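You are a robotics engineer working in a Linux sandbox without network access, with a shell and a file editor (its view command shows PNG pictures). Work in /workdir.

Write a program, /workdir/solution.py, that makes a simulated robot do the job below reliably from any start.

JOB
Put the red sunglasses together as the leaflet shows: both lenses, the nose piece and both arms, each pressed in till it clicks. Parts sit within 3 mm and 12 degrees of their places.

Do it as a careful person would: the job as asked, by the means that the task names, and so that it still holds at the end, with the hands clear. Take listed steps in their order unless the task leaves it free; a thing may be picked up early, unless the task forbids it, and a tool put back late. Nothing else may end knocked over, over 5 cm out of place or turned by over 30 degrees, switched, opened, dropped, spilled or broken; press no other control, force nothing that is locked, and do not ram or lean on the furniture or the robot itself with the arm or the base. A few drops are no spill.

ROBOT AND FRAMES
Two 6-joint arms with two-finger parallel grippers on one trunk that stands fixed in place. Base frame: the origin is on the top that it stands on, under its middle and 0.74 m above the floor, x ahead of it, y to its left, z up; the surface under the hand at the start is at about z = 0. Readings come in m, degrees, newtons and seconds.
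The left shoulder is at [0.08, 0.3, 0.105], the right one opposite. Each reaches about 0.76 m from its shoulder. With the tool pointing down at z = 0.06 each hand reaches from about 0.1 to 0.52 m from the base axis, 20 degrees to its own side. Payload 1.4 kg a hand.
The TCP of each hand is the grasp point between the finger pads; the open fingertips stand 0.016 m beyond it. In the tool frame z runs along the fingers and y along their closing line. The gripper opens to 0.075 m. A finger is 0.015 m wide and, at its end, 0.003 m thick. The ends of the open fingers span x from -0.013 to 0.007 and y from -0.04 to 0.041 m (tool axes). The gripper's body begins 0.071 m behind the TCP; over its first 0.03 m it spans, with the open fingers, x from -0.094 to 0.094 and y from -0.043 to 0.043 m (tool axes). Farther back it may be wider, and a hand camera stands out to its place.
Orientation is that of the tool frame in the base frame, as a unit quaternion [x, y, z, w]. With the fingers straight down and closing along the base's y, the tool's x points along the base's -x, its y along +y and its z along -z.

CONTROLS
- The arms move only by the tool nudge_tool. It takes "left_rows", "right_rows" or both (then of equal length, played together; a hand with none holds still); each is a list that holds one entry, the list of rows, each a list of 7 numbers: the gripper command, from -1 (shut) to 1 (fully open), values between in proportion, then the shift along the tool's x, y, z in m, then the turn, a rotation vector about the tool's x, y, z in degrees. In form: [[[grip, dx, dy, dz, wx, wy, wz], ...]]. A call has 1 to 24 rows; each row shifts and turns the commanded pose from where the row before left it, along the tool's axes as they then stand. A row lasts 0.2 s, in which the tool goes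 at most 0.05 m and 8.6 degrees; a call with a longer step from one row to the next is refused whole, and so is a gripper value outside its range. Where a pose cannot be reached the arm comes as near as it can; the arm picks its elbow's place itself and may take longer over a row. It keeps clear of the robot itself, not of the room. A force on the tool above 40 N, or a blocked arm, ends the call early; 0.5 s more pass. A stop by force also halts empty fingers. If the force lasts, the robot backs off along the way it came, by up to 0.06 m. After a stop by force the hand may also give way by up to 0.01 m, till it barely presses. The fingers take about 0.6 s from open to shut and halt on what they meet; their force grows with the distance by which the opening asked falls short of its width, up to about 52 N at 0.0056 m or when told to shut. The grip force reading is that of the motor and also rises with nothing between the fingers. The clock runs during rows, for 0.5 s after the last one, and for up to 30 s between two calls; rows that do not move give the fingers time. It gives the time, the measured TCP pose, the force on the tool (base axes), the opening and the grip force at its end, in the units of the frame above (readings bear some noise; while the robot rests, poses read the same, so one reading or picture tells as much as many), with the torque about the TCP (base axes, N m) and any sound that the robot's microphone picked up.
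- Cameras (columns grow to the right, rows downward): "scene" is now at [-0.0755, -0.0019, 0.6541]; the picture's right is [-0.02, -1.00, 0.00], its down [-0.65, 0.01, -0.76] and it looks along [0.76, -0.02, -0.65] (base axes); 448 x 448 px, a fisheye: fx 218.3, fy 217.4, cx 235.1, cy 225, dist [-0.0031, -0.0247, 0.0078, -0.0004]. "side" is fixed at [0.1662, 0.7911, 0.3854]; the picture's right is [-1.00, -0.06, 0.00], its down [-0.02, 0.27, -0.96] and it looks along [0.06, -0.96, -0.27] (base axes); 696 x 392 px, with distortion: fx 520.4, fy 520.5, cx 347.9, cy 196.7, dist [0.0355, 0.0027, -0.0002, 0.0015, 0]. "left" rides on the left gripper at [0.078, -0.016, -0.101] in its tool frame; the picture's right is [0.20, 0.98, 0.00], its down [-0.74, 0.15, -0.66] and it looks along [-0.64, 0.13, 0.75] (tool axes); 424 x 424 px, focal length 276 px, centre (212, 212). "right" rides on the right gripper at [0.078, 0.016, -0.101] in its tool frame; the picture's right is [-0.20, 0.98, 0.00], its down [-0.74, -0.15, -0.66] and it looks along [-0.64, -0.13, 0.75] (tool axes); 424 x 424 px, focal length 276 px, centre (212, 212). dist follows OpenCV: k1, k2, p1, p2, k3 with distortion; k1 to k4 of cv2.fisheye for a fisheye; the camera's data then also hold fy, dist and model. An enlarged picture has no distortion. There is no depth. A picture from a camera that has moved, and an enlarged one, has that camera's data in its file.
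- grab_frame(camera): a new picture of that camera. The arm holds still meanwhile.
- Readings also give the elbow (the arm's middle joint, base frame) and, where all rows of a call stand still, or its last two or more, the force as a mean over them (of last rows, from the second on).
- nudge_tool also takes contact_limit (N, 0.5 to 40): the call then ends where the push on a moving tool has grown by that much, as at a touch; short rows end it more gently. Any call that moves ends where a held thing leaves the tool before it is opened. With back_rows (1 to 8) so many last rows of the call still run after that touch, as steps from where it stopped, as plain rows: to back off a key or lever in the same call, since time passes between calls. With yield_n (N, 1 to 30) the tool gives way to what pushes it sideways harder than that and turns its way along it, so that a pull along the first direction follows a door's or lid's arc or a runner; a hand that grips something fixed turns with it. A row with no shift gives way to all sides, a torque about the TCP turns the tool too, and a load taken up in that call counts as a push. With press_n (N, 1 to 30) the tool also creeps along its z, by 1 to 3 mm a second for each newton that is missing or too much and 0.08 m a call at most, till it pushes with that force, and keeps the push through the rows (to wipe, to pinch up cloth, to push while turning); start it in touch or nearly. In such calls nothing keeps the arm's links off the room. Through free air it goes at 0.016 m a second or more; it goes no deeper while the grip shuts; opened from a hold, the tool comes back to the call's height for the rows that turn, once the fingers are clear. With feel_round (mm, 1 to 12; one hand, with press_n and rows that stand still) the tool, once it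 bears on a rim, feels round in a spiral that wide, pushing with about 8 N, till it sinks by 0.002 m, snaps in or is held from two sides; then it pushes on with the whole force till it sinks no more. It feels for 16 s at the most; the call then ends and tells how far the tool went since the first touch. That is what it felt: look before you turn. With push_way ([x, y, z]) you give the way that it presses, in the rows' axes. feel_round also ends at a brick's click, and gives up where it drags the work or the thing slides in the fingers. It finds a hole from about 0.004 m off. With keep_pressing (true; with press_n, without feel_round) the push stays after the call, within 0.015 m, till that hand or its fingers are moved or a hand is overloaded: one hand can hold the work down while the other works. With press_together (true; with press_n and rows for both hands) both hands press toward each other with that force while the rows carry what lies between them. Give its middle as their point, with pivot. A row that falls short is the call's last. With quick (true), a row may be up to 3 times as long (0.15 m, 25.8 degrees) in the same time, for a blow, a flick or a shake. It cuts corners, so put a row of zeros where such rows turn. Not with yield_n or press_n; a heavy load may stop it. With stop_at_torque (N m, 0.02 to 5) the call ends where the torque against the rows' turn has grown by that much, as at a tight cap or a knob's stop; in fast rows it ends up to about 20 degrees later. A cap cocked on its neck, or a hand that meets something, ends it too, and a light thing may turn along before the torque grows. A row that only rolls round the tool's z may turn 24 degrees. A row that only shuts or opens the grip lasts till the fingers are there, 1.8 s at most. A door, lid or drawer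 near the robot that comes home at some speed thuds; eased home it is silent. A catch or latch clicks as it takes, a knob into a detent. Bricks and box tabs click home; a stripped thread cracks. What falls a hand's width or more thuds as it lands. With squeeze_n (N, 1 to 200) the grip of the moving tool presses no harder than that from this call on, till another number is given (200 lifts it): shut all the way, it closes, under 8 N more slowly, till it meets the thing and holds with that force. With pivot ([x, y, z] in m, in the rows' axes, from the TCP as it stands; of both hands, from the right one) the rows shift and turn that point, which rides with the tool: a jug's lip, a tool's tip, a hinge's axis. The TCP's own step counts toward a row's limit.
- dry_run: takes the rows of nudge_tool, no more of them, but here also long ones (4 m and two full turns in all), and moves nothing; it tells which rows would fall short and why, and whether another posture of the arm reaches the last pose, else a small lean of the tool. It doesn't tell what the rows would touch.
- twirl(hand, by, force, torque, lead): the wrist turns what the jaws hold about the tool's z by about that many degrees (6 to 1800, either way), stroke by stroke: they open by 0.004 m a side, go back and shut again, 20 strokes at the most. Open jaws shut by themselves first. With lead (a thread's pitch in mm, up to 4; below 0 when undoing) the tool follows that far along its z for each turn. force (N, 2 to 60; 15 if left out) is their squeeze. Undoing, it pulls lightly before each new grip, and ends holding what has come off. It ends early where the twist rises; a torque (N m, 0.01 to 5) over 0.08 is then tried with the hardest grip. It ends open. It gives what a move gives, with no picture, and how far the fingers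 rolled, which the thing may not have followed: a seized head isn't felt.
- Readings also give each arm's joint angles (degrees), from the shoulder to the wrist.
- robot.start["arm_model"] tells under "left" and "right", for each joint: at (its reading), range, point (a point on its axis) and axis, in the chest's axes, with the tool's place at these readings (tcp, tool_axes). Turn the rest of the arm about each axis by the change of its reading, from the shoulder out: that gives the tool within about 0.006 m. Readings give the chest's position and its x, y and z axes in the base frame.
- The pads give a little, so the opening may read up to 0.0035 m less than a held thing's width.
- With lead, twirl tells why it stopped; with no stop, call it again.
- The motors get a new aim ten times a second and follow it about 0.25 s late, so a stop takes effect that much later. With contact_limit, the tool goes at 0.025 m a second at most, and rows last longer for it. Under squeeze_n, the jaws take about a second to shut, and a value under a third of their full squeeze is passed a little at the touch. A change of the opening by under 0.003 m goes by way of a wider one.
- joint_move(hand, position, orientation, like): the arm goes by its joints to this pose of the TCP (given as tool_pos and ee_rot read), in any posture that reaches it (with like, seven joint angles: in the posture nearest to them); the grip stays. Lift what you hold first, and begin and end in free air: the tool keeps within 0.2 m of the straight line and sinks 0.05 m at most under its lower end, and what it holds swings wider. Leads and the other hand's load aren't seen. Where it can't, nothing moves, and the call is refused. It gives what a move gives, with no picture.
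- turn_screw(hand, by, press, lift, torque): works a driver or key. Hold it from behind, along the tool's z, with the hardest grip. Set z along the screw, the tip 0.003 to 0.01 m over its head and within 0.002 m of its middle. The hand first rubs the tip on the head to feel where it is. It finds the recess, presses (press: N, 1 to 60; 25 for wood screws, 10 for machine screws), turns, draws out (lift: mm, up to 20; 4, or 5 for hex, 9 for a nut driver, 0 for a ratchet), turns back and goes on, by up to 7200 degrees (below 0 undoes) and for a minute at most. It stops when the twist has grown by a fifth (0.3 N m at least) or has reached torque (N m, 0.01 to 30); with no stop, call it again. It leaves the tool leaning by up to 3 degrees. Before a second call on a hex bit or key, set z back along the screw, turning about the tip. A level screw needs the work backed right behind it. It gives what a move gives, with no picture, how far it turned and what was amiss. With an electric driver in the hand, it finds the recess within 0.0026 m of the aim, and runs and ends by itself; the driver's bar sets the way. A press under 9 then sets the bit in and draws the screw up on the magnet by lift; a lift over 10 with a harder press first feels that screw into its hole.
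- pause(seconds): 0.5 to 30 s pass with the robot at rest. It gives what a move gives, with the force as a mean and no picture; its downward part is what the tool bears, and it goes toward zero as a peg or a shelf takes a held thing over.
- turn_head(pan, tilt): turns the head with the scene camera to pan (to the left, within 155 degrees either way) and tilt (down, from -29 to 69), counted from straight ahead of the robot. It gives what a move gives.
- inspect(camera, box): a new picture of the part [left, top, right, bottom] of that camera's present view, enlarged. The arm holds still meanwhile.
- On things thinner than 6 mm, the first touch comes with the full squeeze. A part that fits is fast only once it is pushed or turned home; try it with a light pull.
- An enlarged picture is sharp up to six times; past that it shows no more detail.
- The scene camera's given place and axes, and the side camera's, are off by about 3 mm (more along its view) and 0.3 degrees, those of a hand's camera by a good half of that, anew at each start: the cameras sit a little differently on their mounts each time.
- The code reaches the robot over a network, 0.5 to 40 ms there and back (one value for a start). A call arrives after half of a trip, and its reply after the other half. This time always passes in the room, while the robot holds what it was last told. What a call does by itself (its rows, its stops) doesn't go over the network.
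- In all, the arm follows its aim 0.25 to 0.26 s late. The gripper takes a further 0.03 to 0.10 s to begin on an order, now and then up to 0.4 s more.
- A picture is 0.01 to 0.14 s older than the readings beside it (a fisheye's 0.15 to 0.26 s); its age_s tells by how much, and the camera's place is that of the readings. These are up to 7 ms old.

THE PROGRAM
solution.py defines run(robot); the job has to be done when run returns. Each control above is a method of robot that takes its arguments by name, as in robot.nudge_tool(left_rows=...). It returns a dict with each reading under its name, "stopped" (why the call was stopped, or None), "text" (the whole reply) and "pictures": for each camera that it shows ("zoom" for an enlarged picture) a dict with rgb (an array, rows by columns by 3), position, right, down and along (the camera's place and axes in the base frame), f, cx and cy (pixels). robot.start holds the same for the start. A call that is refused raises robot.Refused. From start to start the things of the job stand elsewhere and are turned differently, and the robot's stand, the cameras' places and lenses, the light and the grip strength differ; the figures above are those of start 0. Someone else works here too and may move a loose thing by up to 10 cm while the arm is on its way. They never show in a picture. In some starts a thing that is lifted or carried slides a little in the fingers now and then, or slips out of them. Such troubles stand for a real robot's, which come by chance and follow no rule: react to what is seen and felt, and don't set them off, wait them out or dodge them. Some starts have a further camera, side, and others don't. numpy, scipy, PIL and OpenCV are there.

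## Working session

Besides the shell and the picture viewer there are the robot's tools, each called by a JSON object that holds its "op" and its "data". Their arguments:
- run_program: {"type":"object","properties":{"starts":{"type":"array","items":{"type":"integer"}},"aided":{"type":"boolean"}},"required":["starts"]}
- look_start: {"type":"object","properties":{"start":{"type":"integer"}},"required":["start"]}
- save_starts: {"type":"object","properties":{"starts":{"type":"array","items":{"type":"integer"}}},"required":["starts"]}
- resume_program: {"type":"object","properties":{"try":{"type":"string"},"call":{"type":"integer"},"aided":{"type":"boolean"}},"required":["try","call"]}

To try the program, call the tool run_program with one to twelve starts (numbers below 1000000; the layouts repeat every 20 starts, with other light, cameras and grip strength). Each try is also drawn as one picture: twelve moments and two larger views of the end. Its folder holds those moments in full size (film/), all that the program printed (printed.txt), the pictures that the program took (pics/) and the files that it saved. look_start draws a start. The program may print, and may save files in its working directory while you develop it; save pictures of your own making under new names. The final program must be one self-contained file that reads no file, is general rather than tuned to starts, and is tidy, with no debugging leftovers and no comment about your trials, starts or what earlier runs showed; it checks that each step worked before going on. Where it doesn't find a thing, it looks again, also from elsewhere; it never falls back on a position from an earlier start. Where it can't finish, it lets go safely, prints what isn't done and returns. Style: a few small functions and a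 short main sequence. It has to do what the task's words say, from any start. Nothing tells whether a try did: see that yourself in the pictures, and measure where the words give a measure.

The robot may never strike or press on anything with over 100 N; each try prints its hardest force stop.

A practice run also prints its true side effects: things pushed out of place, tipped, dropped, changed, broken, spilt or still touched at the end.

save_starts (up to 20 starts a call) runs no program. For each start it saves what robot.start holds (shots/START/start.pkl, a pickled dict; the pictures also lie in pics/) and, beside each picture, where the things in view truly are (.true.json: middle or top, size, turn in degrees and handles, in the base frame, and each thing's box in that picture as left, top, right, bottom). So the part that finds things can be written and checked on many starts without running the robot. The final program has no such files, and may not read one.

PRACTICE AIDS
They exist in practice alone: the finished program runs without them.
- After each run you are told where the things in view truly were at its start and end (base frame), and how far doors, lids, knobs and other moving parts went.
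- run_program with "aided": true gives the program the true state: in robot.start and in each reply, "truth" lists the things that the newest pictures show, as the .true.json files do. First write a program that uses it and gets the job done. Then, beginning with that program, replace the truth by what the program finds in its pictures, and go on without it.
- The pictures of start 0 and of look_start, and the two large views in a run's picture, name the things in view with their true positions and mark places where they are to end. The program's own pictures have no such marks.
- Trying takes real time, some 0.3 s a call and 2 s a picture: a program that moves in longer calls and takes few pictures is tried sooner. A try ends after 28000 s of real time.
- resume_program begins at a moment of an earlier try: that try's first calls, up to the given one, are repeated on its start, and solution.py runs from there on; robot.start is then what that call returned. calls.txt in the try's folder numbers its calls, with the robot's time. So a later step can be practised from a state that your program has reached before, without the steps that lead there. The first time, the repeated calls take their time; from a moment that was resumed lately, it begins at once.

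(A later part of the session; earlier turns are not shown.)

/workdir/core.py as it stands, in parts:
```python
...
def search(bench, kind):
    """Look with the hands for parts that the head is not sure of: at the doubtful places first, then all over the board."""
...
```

{"op": "run_program", "data": {"starts": [123,130,120,122,131,136,137,138,141,143,149,150]}}

```text
start 123: the program ran to its end; ended at 354 s after 307 calls; force stops 0; side effects: none; picture: runs/041_start123/film.png
truly, at the start (base frame, m): dark lens middle [0.244, 0.22, 0.024], turned -90.0 degrees; sunglasses arm middle [0.347, 0.212, 0.08], turned -90.0 degrees; dark lens middle [0.244, -0.08, 0.024], turned -90.0 degrees; sunglasses arm middle [0.347, -0.068, 0.08], turned -90.0 degrees; nose piece middle [0.064, 0.056, 0.007], turned -128.0 degrees; green work board middle [0.334, 0.07, 0.019], turned -90.0 degrees; sunglasses frame middle [0.274, 0.07, 0.016], turned -90.0 degrees; leaflet middle [0.635, 0.065, 0.133], turned -89.0 degrees
truly, at the end (base frame, m): dark lens middle [0.273, 0.104, 0.012], turned -90.0 degrees; sunglasses arm middle [0.274, 0.138, 0.081], turned -90.0 degrees; dark lens middle [0.274, 0.035, 0.012], turned -90.0 degrees; sunglasses arm middle [0.275, 0.001, 0.081], turned -88.0 degrees; nose piece middle [0.274, 0.07, 0.021], turned -91.0 degrees; green work board middle [0.334, 0.07, 0.019], turned -90.0 degrees; sunglasses frame middle [0.274, 0.07, 0.016], turned -90.0 degrees; leaflet middle [0.635, 0.065, 0.133], turned -89.0 degrees
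calls 307 t 354.3 cpu 41

start 130: the program ran to its end; ended at 527 s after 453 calls; force stops 0; side effects: none; picture: runs/041_start130/film.png
truly, at the start (base frame, m): dark lens middle [0.244, 0.17, 0.024], turned -90.0 degrees; sunglasses arm middle [0.347, 0.162, 0.08], turned -90.0 degrees; dark lens middle [0.244, -0.13, 0.024], turned -90.0 degrees; sunglasses arm middle [0.347, -0.118, 0.08], turned -90.0 degrees; nose piece middle [0.296, -0.153, 0.015], turned 92.0 degrees; green work board middle [0.334, 0.02, 0.019], turned -90.0 degrees; sunglasses frame middle [0.274, 0.02, 0.016], turned -90.0 degrees; leaflet middle [0.627, 0.05, 0.133], turned -91.0 degrees
truly, at the end (base frame, m): dark lens middle [0.273, 0.055, 0.012], turned -89.0 degrees; sunglasses arm middle [0.273, 0.089, 0.081], turned -89.0 degrees; dark lens middle [0.274, -0.014, 0.012], turned -90.0 degrees; sunglasses arm middle [0.275, -0.048, 0.081], turned -89.0 degrees; nose piece middle [0.274, 0.02, 0.021], turned -89.0 degrees; green work board middle [0.334, 0.02, 0.019], turned -90.0 degrees; leaflet middle [0.627, 0.05, 0.133], turned -91.0 degrees; sunglasses frame middle [0.273, 0.02, 0.016], turned -89.0 degrees
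Setback: the lens slipped out.
Setback: the right arm could not be lined up.
calls 453 t 527.2 cpu 57

start 120: the program ran to its end; ended at 280 s after 231 calls; force stops 0; side effects: none; picture: runs/041_start120/film.png
truly, at the start (base frame, m): dark lens middle [0.194, 0.07, 0.024], turned -90.0 degrees; sunglasses arm middle [0.297, 0.062, 0.08], turned -90.0 degrees; dark lens middle [0.194, -0.23, 0.024], turned -90.0 degrees; sunglasses arm middle [0.297, -0.218, 0.08], turned -90.0 degrees; nose piece middle [0.322, -0.156, 0.015], turned -29.0 degrees; green work board middle [0.284, -0.08, 0.019], turned -90.0 degrees; sunglasses frame middle [0.224, -0.08, 0.016], turned -90.0 degrees; leaflet middle [0.58, -0.054, 0.133], turned -90.0 degrees; folded grey t-shirt middle [0.1, 0.598, 0.029], turned -89.0 degrees; folded grey t-shirt middle [0.107, 0.601, 0.009], turned -91.0 degrees
truly, at the end (base frame, m): dark lens middle [0.223, -0.046, 0.012], turned -90.0 degrees; sunglasses arm middle [0.224, -0.012, 0.081], turned -91.0 degrees; dark lens middle [0.223, -0.115, 0.012], turned -91.0 degrees; sunglasses arm middle [0.223, -0.149, 0.081], turned -90.0 degrees; nose piece middle [0.224, -0.081, 0.021], turned -89.0 degrees; green work board middle [0.284, -0.08, 0.019], turned -90.0 degrees; leaflet middle [0.58, -0.054, 0.133], turned -90.0 degrees; sunglasses frame middle [0.223, -0.08, 0.016], turned -90.0 degrees; folded grey t-shirt middle [0.1, 0.598, 0.029], turned -89.0 degrees
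calls 231 t 280.4 cpu 26

start 122: the program ran to its end; ended at 302 s after 252 calls; force stops 0; side effects: none; picture: runs/041_start122/film.png
truly, at the start (base frame, m): dark lens middle [0.194, 0.07, 0.024], turned -90.0 degrees; sunglasses arm middle [0.297, 0.062, 0.08], turned -90.0 degrees; dark lens middle [0.194, -0.23, 0.024], turned -90.0 degrees; sunglasses arm middle [0.297, -0.218, 0.08], turned -90.0 degrees; nose piece middle [0.305, -0.306, 0.015], turned -146.0 degrees; green work board middle [0.284, -0.08, 0.019], turned -90.0 degrees; leaflet middle [0.57, -0.064, 0.133], turned -92.0 degrees; sunglasses frame middle [0.224, -0.08, 0.016], turned -90.0 degrees; folded grey t-shirt middle [0.1, 0.598, 0.029], turned -89.0 degrees; folded grey t-shirt middle [0.107, 0.601, 0.009], turned -91.0 degrees
truly, at the end (base frame, m): dark lens middle [0.223, -0.045, 0.012], turned -90.0 degrees; sunglasses arm middle [0.224, -0.011, 0.081], turned -90.0 degrees; dark lens middle [0.223, -0.114, 0.012], turned -90.0 degrees; sunglasses arm middle [0.224, -0.148, 0.081], turned -90.0 degrees; nose piece middle [0.224, -0.08, 0.021], turned -91.0 degrees; green work board middle [0.284, -0.08, 0.019], turned -90.0 degrees; leaflet middle [0.57, -0.064, 0.133], turned -92.0 degrees; sunglasses frame middle [0.223, -0.08, 0.016], turned -90.0 degrees
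calls 252 t 302.5 cpu 27

start 131: the program ran to its end; ended at 338 s after 275 calls; force stops 0; side effects: none; picture: runs/041_start131/film.png
truly, at the start (base frame, m): dark lens middle [0.244, 0.12, 0.024], turned -90.0 degrees; sunglasses arm middle [0.347, 0.112, 0.08], turned -90.0 degrees; dark lens middle [0.244, -0.18, 0.024], turned -90.0 degrees; sunglasses arm middle [0.347, -0.168, 0.08], turned -90.0 degrees; nose piece middle [0.156, -0.057, 0.01], turned 167.0 degrees; green work board middle [0.334, -0.03, 0.019], turned -90.0 degrees; sunglasses frame middle [0.274, -0.03, 0.016], turned -90.0 degrees; leaflet middle [0.617, 0.028, 0.133], turned -90.0 degrees; folded grey t-shirt middle [0.15, 0.648, 0.029], turned -89.0 degrees
truly, at the end (base frame, m): dark lens middle [0.273, 0.004, 0.012], turned -90.0 degrees; sunglasses arm middle [0.274, 0.038, 0.081], turned -90.0 degrees; dark lens middle [0.272, -0.065, 0.012], turned 89.0 degrees; sunglasses arm middle [0.273, -0.099, 0.081], turned -91.0 degrees; nose piece middle [0.274, -0.031, 0.021], turned -91.0 degrees; green work board middle [0.334, -0.03, 0.019], turned -90.0 degrees; sunglasses frame middle [0.273, -0.031, 0.016], turned -91.0 degrees; leaflet middle [0.617, 0.028, 0.133], turned -90.0 degrees
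calls 275 t 338.1 cpu 34

start 136: the program ran to its end; ended at 448 s after 388 calls; force stops 0; side effects: none; picture: runs/041_start136/film.png
truly, at the start (base frame, m): dark lens middle [0.194, 0.12, 0.024], turned -90.0 degrees; sunglasses arm middle [0.297, 0.112, 0.08], turned -90.0 degrees; dark lens middle [0.194, -0.18, 0.024], turned -90.0 degrees; sunglasses arm middle [0.297, -0.168, 0.08], turned -90.0 degrees; nose piece middle [0.294, 0.145, 0.015], turned 5.0 degrees; leaflet middle [0.565, 0.075, 0.133], turned -89.0 degrees; green work board middle [0.284, -0.03, 0.019], turned -90.0 degrees; sunglasses frame middle [0.224, -0.03, 0.016], turned -90.0 degrees
truly, at the end (base frame, m): dark lens middle [0.223, 0.004, 0.012], turned -89.0 degrees; sunglasses arm middle [0.223, 0.038, 0.081], turned -89.0 degrees; dark lens middle [0.223, -0.065, 0.012], turned -90.0 degrees; sunglasses arm middle [0.224, -0.099, 0.081], turned -91.0 degrees; nose piece middle [0.224, -0.03, 0.021], turned -90.0 degrees; leaflet middle [0.565, 0.075, 0.133], turned -89.0 degrees; green work board middle [0.284, -0.03, 0.019], turned -90.0 degrees; sunglasses frame middle [0.223, -0.03, 0.016], turned -90.0 degrees
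Setback: the lens slipped out.
calls 388 t 447.9 cpu 45

start 137: the program ran to its end; ended at 308 s after 250 calls; force stops 0; side effects: none; picture: runs/041_start137/film.png
truly, at the start (base frame, m): dark lens middle [0.244, 0.07, 0.024], turned -90.0 degrees; sunglasses arm middle [0.347, 0.062, 0.08], turned -90.0 degrees; dark lens middle [0.244, -0.23, 0.024], turned -90.0 degrees; sunglasses arm middle [0.347, -0.218, 0.08], turned -90.0 degrees; nose piece middle [0.084, -0.041, 0.007], turned -3.0 degrees; green work board middle [0.334, -0.08, 0.019], turned -90.0 degrees; sunglasses frame middle [0.274, -0.08, 0.016], turned -90.0 degrees; leaflet middle [0.625, -0.084, 0.133], turned -92.0 degrees; folded grey t-shirt middle [0.15, 0.598, 0.029], turned -89.0 degrees; folded grey t-shirt middle [0.157, 0.601, 0.009], turned -91.0 degrees
truly, at the end (base frame, m): dark lens middle [0.276, -0.046, 0.012], turned -87.0 degrees; sunglasses arm middle [0.275, -0.012, 0.081], turned -90.0 degrees; dark lens middle [0.278, -0.115, 0.012], turned 92.0 degrees; sunglasses arm middle [0.28, -0.15, 0.081], turned -86.0 degrees; nose piece middle [0.278, -0.081, 0.021], turned -89.0 degrees; green work board middle [0.334, -0.08, 0.019], turned -90.0 degrees; sunglasses frame middle [0.277, -0.081, 0.016], turned -88.0 degrees; leaflet middle [0.625, -0.084, 0.133], turned -92.0 degrees; folded grey t-shirt middle [0.15, 0.598, 0.029], turned -89.0 degrees; folded grey t-shirt middle [0.157, 0.601, 0.009], turned -91.0 degrees
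calls 250 t 308.2 cpu 31

start 138: the program ran to its end; ended at 332 s after 289 calls; force stops 0; side effects: none; picture: runs/041_start138/film.png
truly, at the start (base frame, m): dark lens middle [0.244, 0.12, 0.024], turned -90.0 degrees; sunglasses arm middle [0.347, 0.112, 0.08], turned -90.0 degrees; dark lens middle [0.244, -0.18, 0.024], turned -90.0 degrees; sunglasses arm middle [0.347, -0.168, 0.08], turned -90.0 degrees; nose piece middle [0.091, 0.078, 0.007], turned 115.0 degrees; green work board middle [0.334, -0.03, 0.019], turned -90.0 degrees; sunglasses frame middle [0.274, -0.03, 0.016], turned -90.0 degrees; leaflet middle [0.633, -0.044, 0.133], turned -92.0 degrees; folded grey t-shirt middle [0.15, 0.648, 0.029], turned -89.0 degrees
truly, at the end (base frame, m): dark lens middle [0.272, 0.003, 0.012], turned -90.0 degrees; sunglasses arm middle [0.273, 0.037, 0.081], turned -90.0 degrees; dark lens middle [0.272, -0.066, 0.012], turned -89.0 degrees; sunglasses arm middle [0.273, -0.1, 0.081], turned -89.0 degrees; nose piece middle [0.273, -0.031, 0.021], turned -90.0 degrees; green work board middle [0.334, -0.03, 0.019], turned -90.0 degrees; sunglasses frame middle [0.272, -0.031, 0.016], turned -90.0 degrees; leaflet middle [0.633, -0.044, 0.133], turned -92.0 degrees
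Setback: the nose piece is not where it was.
calls 289 t 332.3 cpu 32

start 141: the program ran to its end; ended at 327 s after 274 calls; force stops 0; side effects: none; picture: runs/041_start141/film.png
truly, at the start (base frame, m): dark lens middle [0.244, 0.12, 0.024], turned -90.0 degrees; sunglasses arm middle [0.347, 0.112, 0.08], turned -90.0 degrees; dark lens middle [0.244, -0.18, 0.024], turned -90.0 degrees; sunglasses arm middle [0.347, -0.168, 0.08], turned -90.0 degrees; nose piece middle [0.334, 0.031, 0.015], turned 95.0 degrees; green work board middle [0.334, -0.03, 0.019], turned -90.0 degrees; leaflet middle [0.618, -0.068, 0.133], turned -90.0 degrees; sunglasses frame middle [0.274, -0.03, 0.016], turned -90.0 degrees; folded grey t-shirt middle [0.15, 0.648, 0.029], turned -89.0 degrees
truly, at the end (base frame, m): dark lens middle [0.274, 0.005, 0.012], turned -89.0 degrees; sunglasses arm middle [0.274, 0.039, 0.081], turned -89.0 degrees; dark lens middle [0.274, -0.064, 0.012], turned -90.0 degrees; sunglasses arm middle [0.275, -0.098, 0.081], turned -89.0 degrees; nose piece middle [0.275, -0.03, 0.021], turned -89.0 degrees; green work board middle [0.334, -0.03, 0.019], turned -90.0 degrees; leaflet middle [0.618, -0.068, 0.133], turned -90.0 degrees; sunglasses frame middle [0.274, -0.03, 0.016], turned -90.0 degrees
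Setback: the nose piece is not where it was.
calls 274 t 326.9 cpu 31

start 143: the program ran to its end; ended at 325 s after 273 calls; force stops 0; side effects: none; picture: runs/041_start143/film.png
truly, at the start (base frame, m): dark lens middle [0.244, 0.22, 0.024], turned -90.0 degrees; sunglasses arm middle [0.347, 0.212, 0.08], turned -90.0 degrees; dark lens middle [0.244, -0.08, 0.024], turned -90.0 degrees; sunglasses arm middle [0.347, -0.068, 0.08], turned -90.0 degrees; nose piece middle [0.064, 0.056, 0.007], turned -128.0 degrees; green work board middle [0.334, 0.07, 0.019], turned -90.0 degrees; sunglasses frame middle [0.274, 0.07, 0.016], turned -90.0 degrees; leaflet middle [0.635, 0.065, 0.133], turned -89.0 degrees; blue tier middle [0.306, 0.238, -0.235], turned -90.0 degrees; tower knob middle [0.261, -0.21, -0.242], turned -90.0 degrees; blue lens blister middle [0.186, 0.289, -0.225], turned 0.0 degrees; blue lens blister middle [0.186, 0.341, -0.225], turned 0.0 degrees; blue lens blister middle [0.186, 0.237, -0.225], turned 0.0 degrees; purple lens blister middle [0.186, -0.201, -0.225], turned 180.0 degrees; purple tier middle [0.306, -0.098, -0.235], turned -90.0 degrees; blue lens blister middle [0.186, 0.185, -0.225], turned 0.0 degrees
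truly, at the end (base frame, m): dark lens middle [0.273, 0.104, 0.012], turned -90.0 degrees; sunglasses arm middle [0.274, 0.138, 0.081], turned -90.0 degrees; dark lens middle [0.274, 0.035, 0.012], turned -90.0 degrees; sunglasses arm middle [0.275, 0.001, 0.081], turned -90.0 degrees; nose piece middle [0.274, 0.07, 0.021], turned -91.0 degrees; green work board middle [0.334, 0.07, 0.019], turned -90.0 degrees; sunglasses frame middle [0.273, 0.07, 0.016], turned -90.0 degrees; leaflet middle [0.635, 0.065, 0.133], turned -89.0 degrees; blue tier middle [0.306, 0.238, -0.235], turned -90.0 degrees; tower knob middle [0.261, -0.21, -0.242], turned -90.0 degrees; blue lens blister middle [0.186, 0.289, -0.225], turned 0.0 degrees; blue lens blister middle [0.186, 0.341, -0.225], turned 0.0 degrees; blue lens blister middle [0.186, 0.237, -0.225], turned 0.0 degrees; purple lens blister middle [0.186, -0.201, -0.225], turned 180.0 degrees; purple tier middle [0.306, -0.098, -0.235], turned -90.0 degrees; blue lens blister middle [0.186, 0.185, -0.225], turned 0.0 degrees
calls 273 t 325.0 cpu 38

start 149: the program ran to its end; ended at 387 s after 325 calls; force stops 0; side effects: none; picture: runs/041_start149/film.png
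truly, at the start (base frame, m): dark lens middle [0.194, 0.17, 0.024], turned -90.0 degrees; sunglasses arm middle [0.297, 0.162, 0.08], turned -90.0 degrees; dark lens middle [0.194, -0.13, 0.024], turned -90.0 degrees; sunglasses arm middle [0.297, -0.118, 0.08], turned -90.0 degrees; nose piece middle [0.346, 0.186, 0.015], turned -154.0 degrees; leaflet middle [0.58, -0.068, 0.133], turned -89.0 degrees; green work board middle [0.284, 0.02, 0.019], turned -90.0 degrees; sunglasses frame middle [0.224, 0.02, 0.016], turned -90.0 degrees
truly, at the end (base frame, m): dark lens middle [0.221, 0.054, 0.012], turned -90.0 degrees; sunglasses arm middle [0.221, 0.088, 0.081], turned -91.0 degrees; dark lens middle [0.221, -0.015, 0.012], turned -89.0 degrees; sunglasses arm middle [0.222, -0.049, 0.081], turned -90.0 degrees; nose piece middle [0.222, 0.019, 0.021], turned -90.0 degrees; leaflet middle [0.58, -0.068, 0.133], turned -89.0 degrees; green work board middle [0.284, 0.02, 0.019], turned -90.0 degrees; sunglasses frame middle [0.221, 0.019, 0.016], turned -90.0 degrees
Setback: the left lens does not go in.
Setback: the lens was not caught.
calls 325 t 387.1 cpu 48

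start 150: the program ran to its end; ended at 359 s after 306 calls; force stops 0; side effects: none; picture: runs/041_start150/film.png
truly, at the start (base frame, m): dark lens middle [0.244, 0.17, 0.024], turned -90.0 degrees; sunglasses arm middle [0.347, 0.162, 0.08], turned -90.0 degrees; dark lens middle [0.244, -0.13, 0.024], turned -90.0 degrees; sunglasses arm middle [0.347, -0.118, 0.08], turned -90.0 degrees; nose piece middle [0.296, -0.153, 0.015], turned 92.0 degrees; green work board middle [0.334, 0.02, 0.019], turned -90.0 degrees; sunglasses frame middle [0.274, 0.02, 0.016], turned -90.0 degrees; leaflet middle [0.627, 0.05, 0.133], turned -91.0 degrees
truly, at the end (base frame, m): dark lens middle [0.273, 0.054, 0.012], turned -89.0 degrees; sunglasses arm middle [0.273, 0.088, 0.081], turned -90.0 degrees; dark lens middle [0.274, -0.015, 0.012], turned -89.0 degrees; sunglasses arm middle [0.275, -0.05, 0.081], turned -85.0 degrees; nose piece middle [0.274, 0.019, 0.021], turned -89.0 degrees; green work board middle [0.334, 0.02, 0.019], turned -90.0 degrees; leaflet middle [0.627, 0.05, 0.133], turned -91.0 degrees; sunglasses frame middle [0.274, 0.019, 0.016], turned -89.0 degrees
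calls 306 t 359.3 cpu 36
```

```bash
cd /workdir; cp -r src src_041; echo 149; sed -n '/fit_part  left lens/,/fit_part  right lens/p' runs/041_start149/log.txt | grep -v "_frame\|_thing\|_load . q" | cut -c1-190; echo 130;  sed -n '/fit_part  right arm/,/Setback/p' runs/041_start130/log.txt | grep -v "_thing\|_load . q" | cut -c1-150 | head -30
```

```text
149
[20 t28] fit_part  left lens
[20 t28] plan left grip 1 skew 0 at [187.7 166.2  22. ] [-0.1  0.1 -0.3] stop False
[20 t28] hover 
[45 t56] take w 38.2 held [0.03 0.45 0.11] [ 0.1  0.1 -0. ]
[48 t58] sight_load True err [ 0.95  0.12 32.5 ] [ 0.1 -0.2 -0.2] held [0.12 1.02 0.96] [-0.9  0.1 -0.3]
[50 t60] sight_load True err [0.23 1.6  7.5 ] [0.  0.  0.3] held [0.16 1.   1.04] [-1.   0.1 -0.3]
[52 t62] sight_load True err [0.11 0.05 7.09] [-0.   0.3 -0.2] held [0.22 0.89 1.05] [-1.   0.1 -0.3]
[62 t76] clicks 5 False  F [-0.7, -0.6, 6.6] [219.6  51.   29.3] [179.6   0.1  90.3]
[63 t78] clicks 8 False  F [-0.7, -1.2, 9.2] [219.7  50.5  28.7] [179.5   0.1  90.3]
[64 t81] clicks 12 False  F [-0.2, -3.1, 13.5] [219.9  50.6  28.3] [179.5   0.1  90.3]
Setback: the left lens does not go in.
[64 t81] back_off 
[77] survey frame [219.  17.   8.] 0; arm [ 300. -124.   12.] -0; arm [299. 157.  12.] 1; lens [ 189. -133.   22.] 0 hints [('lens', array([218.,  52.,  10.])), ('nose piece', array([335., 1
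[77 t91] fit_part  left lens
[79 t100] go_and_watch left [237.   80.1  81.2] [-180.    -9.8   45.1]
   022_close lens q0.94 [215.4  51.   10.4] [-0.1  9.4 -2.9]
[81 t100] look_closely lens [ 188.9 -133.3   22. ] [0.  0.1 0.4]; lens [216.7  53.1  14.9] [-0.1  9.4 -2.9]
[81 t100] plan left grip 1 skew 0 at [216.7  53.1  14.9] [-0.1  9.4 -2.9] stop [317.6  36.3   8. ] [ 0.   0.  30.2]
[81 t100] hover 
   take failed: width 47.3 want 38.2
Setback: the lens was not caught.
[100 t120] back_off 
[114] survey frame [217.  17.   8.] 0; arm [ 300. -124.   12.] -0; arm [299. 157.  12.] 1; lens [ 189. -133.   22.] 1 hints [('lens', array([217.,  51.,  10.])), ('nose piece', array([335., 
[114 t131] fit_part  left lens
[117 t141] go_and_watch left [234.2  80.7  79.8] [179.6  -9.6  44.9]
   029_close lens q0.94 [217.   51.7  12.6] [ 2.1  2.8 -0.6]
[119 t141] look_closely lens [ 188.9 -133.2   22. ] [0.  0.1 0.6]; lens [217.3  52.2  13.6] [ 2.1  2.8 -0.6]
[128] !! nudge_tool None ['heard: snap'] [0.8, -1.4, 7.1] [-0.3, -0.5, 0.3]
[128 t156] clicks 5 True heard: snap F [0.8, -1.4, 7.1] [216.6  50.2  29.1] [180.    0.2  90.3]
[130 t159] fit_part  right lens
130
[336 t409] fit_part  right arm
[336 t409] plan right grip 1 skew 0 at [ 354.8 -122.    12. ] [-1.4 -0.5 -1. ] stop False
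[336 t409] hover 
[361 t437] take w 4.8 held [ 0.06 -0.14 -0.05] [ 0. -0.  0.]
   100_frame r q0.97 [ 1.43 -1.2   0.82] [ 0.1  1.7 -0.6]
[366 t445] go_and_watch left [305.5 165.8 126.8] [180.   24.6  75.1]
   102_frame r q0.96 [0.1  0.08 0.52] [-0.   0.2  0. ]
   104_frame l q0.92 [-0.4   0.8  -3.25] [ 0.1 -0.1 -0.1]
[368 t445] sight_load True err [-4.28  3.26 27.71] [-0.1  2.1  0.9] held [ 0.76 -0.41  2.44] [ 0.1  3.6 -0.4]
[371 t447] sight_load True err [-2.17 -0.41 12.23] [ 0.   0.8 -0.6] held [ 0.07 -0.32  2.32] [ 0.1  3.7 -0.4]
[374 t449] sight_load True err [-0.9  -0.25 12.66] [ 0.1  0.2 -0.2] held [-0.36 -0.25  2.22] [ 0.1  3.7 -0.4]
[377 t451] sight_load True err [-1.43 -0.19 11.21] [-0.2 -0.   0.1] held [ 0.02 -0.25  2.05] [ 0.1  3.5 -0.4]
[380 t454] sight_load True err [ 1.46  1.15 13.87] [ 0.  -0.4 -0. ] held [ 0.1  -0.25  1.92] [ 0.1  3.4 -0.4]
[383 t456] sight_load True err [ 0.41 -0.32 10.03] [-0.  -0.3 -0.2] held [ 0.18 -0.26  1.79] [ 0.1  3.3 -0.4]
[386 t458] sight_load True err [ 1.05 -0.74 11.2 ] [-0.1 -0.4 -0.1] held [ 0.35 -0.29  1.63] [ 0.1  3.2 -0.4]
[389 t460] sight_load True err [ 1.01 -0.76 11.84] [-0.2 -0.1 -0.3] held [ 0.09 -0.28  1.5 ] [ 0.1  3.2 -0.4]
[392 t462] sight_load True err [ 0.12 -2.22 10.5 ] [-0.2 -0.2 -0.1] held [ 0.34 -0.28  1.37] [ 0.1  3.1 -0.5]
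[395 t464] sight_load True err [-0.16 -0.67 10.17] [0.1 0.2 0.2] held [ 0.34 -0.28  1.24] [ 0.1  3.1 -0.5]
[398 t466] sight_load True err [-0.99  1.19 11.09] [0.3 0.2 0.2] held [ 0.27 -0.28  1.17] [ 0.1  3.1 -0.5]
[401 t468] sight_load True err [-1.36  2.12 13.16] [ 0.2  0.1 -0. ] held [ 0.28 -0.27  1.13] [ 0.1  3.1 -0.5]
[404 t470] sight_load True err [-0.18 -0.34  9.35] [-0.1  0.1 -0.4] held [ 0.34 -0.28  1.07] [ 0.1  3.1 -0.5]
Setback: the right arm could not be lined up.
[416 t481] fit_part  right arm
   143_frame r q0.96 [ 1.7  -0.89  0.63] [ 0.2  1.5 -0.6]
[421 t492] go_and_watch left [306.  164.1 127.3] [-179.7   25.    75.8]
   145_frame r q0.95 [-0.28 -0.23 -0.09] [0.  0.1 0.1]
   147_frame l q0.92 [ 0.01  0.99 -3.08] [ 0.1 -0.  -0.1]
[423 t492] sight_load True err [-1.52 -1.33 27.27] [-0.5 -1.6  0.5] held [ 0.59 -0.5   1.77] [-0.1  3.2 -0.8]
[426 t495] sight_load True err [ 1.3  -1.25 13.55] [-0.3 -0.5 -0.6] held [ 0.26 -0.41  1.63] [-0.   3.3 -0.8]
[429 t497] sight_load True err [ 0.46 -1.55 10.47] [-0.1  0.2 -0.3] held [ 0.31 -0.4   1.47] [-0.   3.2 -0.8]
```

```bash
cd /workdir && grep "sight_load\|clicks\|fit_part" runs/041_start137/log.txt | cut -c1-150
```

```text
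[19 t28] fit_part  left lens
[48 t57] sight_load True err [ 3.97  0.4  30.1 ] [-0.8 -1.2 -1.1] held [-0.01 -0.75 -0.63] [ 0.5  0.2 -0.7]
[50 t59] sight_load True err [0.34 0.45 7.62] [ 0.1 -0.3  0.2] held [ 0.03 -0.76 -0.6 ] [ 0.5  0.2 -0.8]
[52 t61] sight_load True err [-0.41  0.31  6.07] [0.2 0.1 0.1] held [ 0.06 -0.77 -0.59] [ 0.4  0.2 -0.8]
[63 t76] clicks 5 True heard: snap F [2.8, -4.6, 5.9] [275.7 -47.6  28.7] [-179.8    0.1   90.1]
[65 t79] fit_part  right lens
[93 t113] sight_load True err [-2.22 -2.04 26.31] [0.2 0.5 0.4] held [-0.06 -0.28  0.18] [0.  0.1 0.2]
[95 t116] sight_load True err [-1.4   2.68  8.02] [0.  0.1 0.7] held [-0.   -0.23  0.44] [0.2 0.1 0.3]
[97 t118] sight_load True err [ 0.66 -0.85  5.97] [ 0.4 -0.1  0.1] held [ 0.04 -0.26  0.51] [0.3 0.1 0.3]
[99 t120] sight_load True err [-0.58 -0.65  6.39] [ 0.1  0.2 -0. ] held [ 0.08 -0.25  0.55] [0.4 0.1 0.3]
[108 t133] clicks 5 True heard: snap F [-0.8, -0.3, 5.0] [ 275.2 -116.9   28.1] [179.9  -0.1 -89.5]
[110 t136] fit_part  nose piece
[142 t181] sight_load True err [18.23 -2.43 43.64] [-0.3 -0.6 -0.2] held [ 0.41 -0.27  2.94] [ 0.2 -0.5 -0.4]
[145 t185] sight_load True err [-0.67  0.82  8.32] [ 0.2  0.2 -0.4] held [ 0.55 -0.18  2.13] [ 0.2 -0.5 -0.5]
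[148 t187] sight_load True err [-0.38 -0.14  8.73] [-0.2  0.4 -0.2] held [ 0.54 -0.1   1.85] [ 0.3 -0.6 -0.6]
[150 t191] clicks 5 True heard: snap F [-1.4, 1.2, 7.5] [275.5 -82.6  32.1] [-179.4   27.1 -178.9]
[153 t196] fit_part  left arm
[184 t232] sight_load True err [-3.86 -2.49 27.35] [-1.2  2.2  0.3] held [-0.81 -0.13  0.65] [-0.6  2.6  2. ]
[187 t234] sight_load True err [ 0.73  2.34 11.8 ] [0.3 0.4 0.6] held [-1.11 -0.38  0.64] [-0.7  2.8  2.1]
[190 t236] sight_load True err [ 0.89  1.34 12.17] [0.1 0.3 0.2] held [-1.18 -0.48  0.67] [-0.7  2.9  2.2]
[193 t238] sight_load True err [-0.35 -0.07 11.36] [0.1 0.1 0.1] held [-1.15 -0.56  0.63] [-0.8  3.   2.2]
[195 t242] clicks 5 True heard: snap F [1.4, -3.2, 6.9] [270.7 -14.8  98.2] [179.3  22.8 177.9]
[198 t247] fit_part  right arm
[228 t281] sight_load True err [-3.88 -3.57 28.58] [-0.6  1.2 -2.7] held [ 0.49 -0.13  1.87] [ 0.2  4.3 -1.5]
[231 t284] sight_load True err [-0.85  2.43 11.98] [0.5 0.1 0.2] held [-0.35 -0.01  1.8 ] [ 0.2  4.6 -1.5]
[234 t286] sight_load True err [-0.57  0.91 11.35] [ 0.1  0.2 -0.1] held [-0.46 -0.03  1.71] [ 0.2  4.6 -1.6]
[237 t288] sight_load True err [-1.14  0.83 11.43] [ 0.3  0.  -0.2] held [-0.46 -0.08  1.68] [ 0.2  4.7 -1.6]
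[240 t290] sight_load True err [-0.28  0.16 11.8 ] [-0.2 -0.1  0.1] held [-0.56 -0.06  1.57] [ 0.2  4.7 -1.7]
[242 t294] clicks 5 True heard: snap F [2.3, 1.9, 6.6] [ 273.7 -150.7   95.9] [-179.5    4.7 -177.8]
```

```bash
cd /workdir && cat > tools/slides.py <<'E'
import sys,glob,re,numpy as np
for f in sorted(sum((glob.glob(f'runs/{r}_*/log.txt') for r in sys.argv[1:]),[])):
    out=[]; kind=None; H=[]
    def flush():
        if len(H)>1:
            d=H[-1]-H[0]
            if abs(d[:3]).max()>2.6 or abs(d[4])>6: out.append(f'{kind} {np.round(d[[0,2,4]],1)}')
        H.clear()
    for l in open(f):
        if 'fit_part' in l and kind!=l.split()[-2:]: flush(); kind=l.split()[-2:]
        if '] take w' in l: flush(); t0=re.search(r't(\d+)\]',l)[1]; n=len(out)
        m=re.search(r'held \[(.*?)\] \[(.*?)\]',l)
        if m: H.append(np.array((m[1]+' '+m[2]).split(),float))
        if 'left the tool' in l and 'row' in l: out.append(f'SLIP {kind} after {len(H)-1} sights, take t{t0}')
    flush()
    if out: print(f[5:-8],*out,sep=' | ')
E
python3 tools/slides.py 028 030 036 037 040 041
```

```text
028_start40 | ['nose', 'piece'] [-8.2  1.7  5.8]
028_start44 | ['right', 'arm'] [-0.   2.9  1.6]
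028_start45 | ['left', 'lens'] [-0.3 -3.4  0.4] | ['nose', 'piece'] [ 0.3  3.4 -0.1]
028_start50 | ['nose', 'piece'] [-3.9  0.7  3.4]
030_start60 | SLIP ['left', 'lens'] after 0 sights, take t50
030_start70 | ['nose', 'piece'] [-2.6  1.3  3. ]
036_start105 | SLIP ['left', 'lens'] after 0 sights, take t52
036_start106 | SLIP ['left', 'lens'] after 3 sights, take t55
036_start108 | SLIP ['right', 'lens'] after 3 sights, take t98
037_start62 | SLIP ['right', 'lens'] after 0 sights, take t103 | ['right', 'lens'] [-2.9 -0.2 -0.4]
040_start112 | ['right', 'lens'] [0.3 3.  0. ]
040_start113 | SLIP ['right', 'lens'] after 0 sights, take t113 | SLIP ['right', 'lens'] after 0 sights, take t158 | ['right', 'lens'] [0.4 4.4 0.1]
040_start119 | SLIP ['left', 'lens'] after 1 sights, take t58 | ['right', 'lens'] [-0.  -3.2  0.3]
040_start129 | ['left', 'lens'] [ 0.8 -3.2  0.6] | SLIP ['right', 'lens'] after -1 sights, take t58 | SLIP ['right', 'lens'] after 3 sights, take t152
041_start130 | SLIP ['right', 'lens'] after 0 sights, take t111
041_start136 | SLIP ['right', 'lens'] after 0 sights, take t109
```

```bash
cd /workdir && wc -l src/*.py && grep -n "abs(error\[2\])" src/*.py
```

```text
   83 src/a_head.py
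   74 src/b_shapes.py
  216 src/c_sight.py
   28 src/d_kin.py
  222 src/e_hand.py
   57 src/f_route.py
  157 src/g_things.py
   83 src/h_survey.py
  129 src/i_bench.py
  109 src/j_plan.py
  324 src/k_work.py
 1482 total
src/k_work.py:191:        if norm(error[:2]) < seat.play * (0.45 + 0.05 * attempt) and abs(error[2]) < 1.4 and norm(error[3:]) < 2:
```

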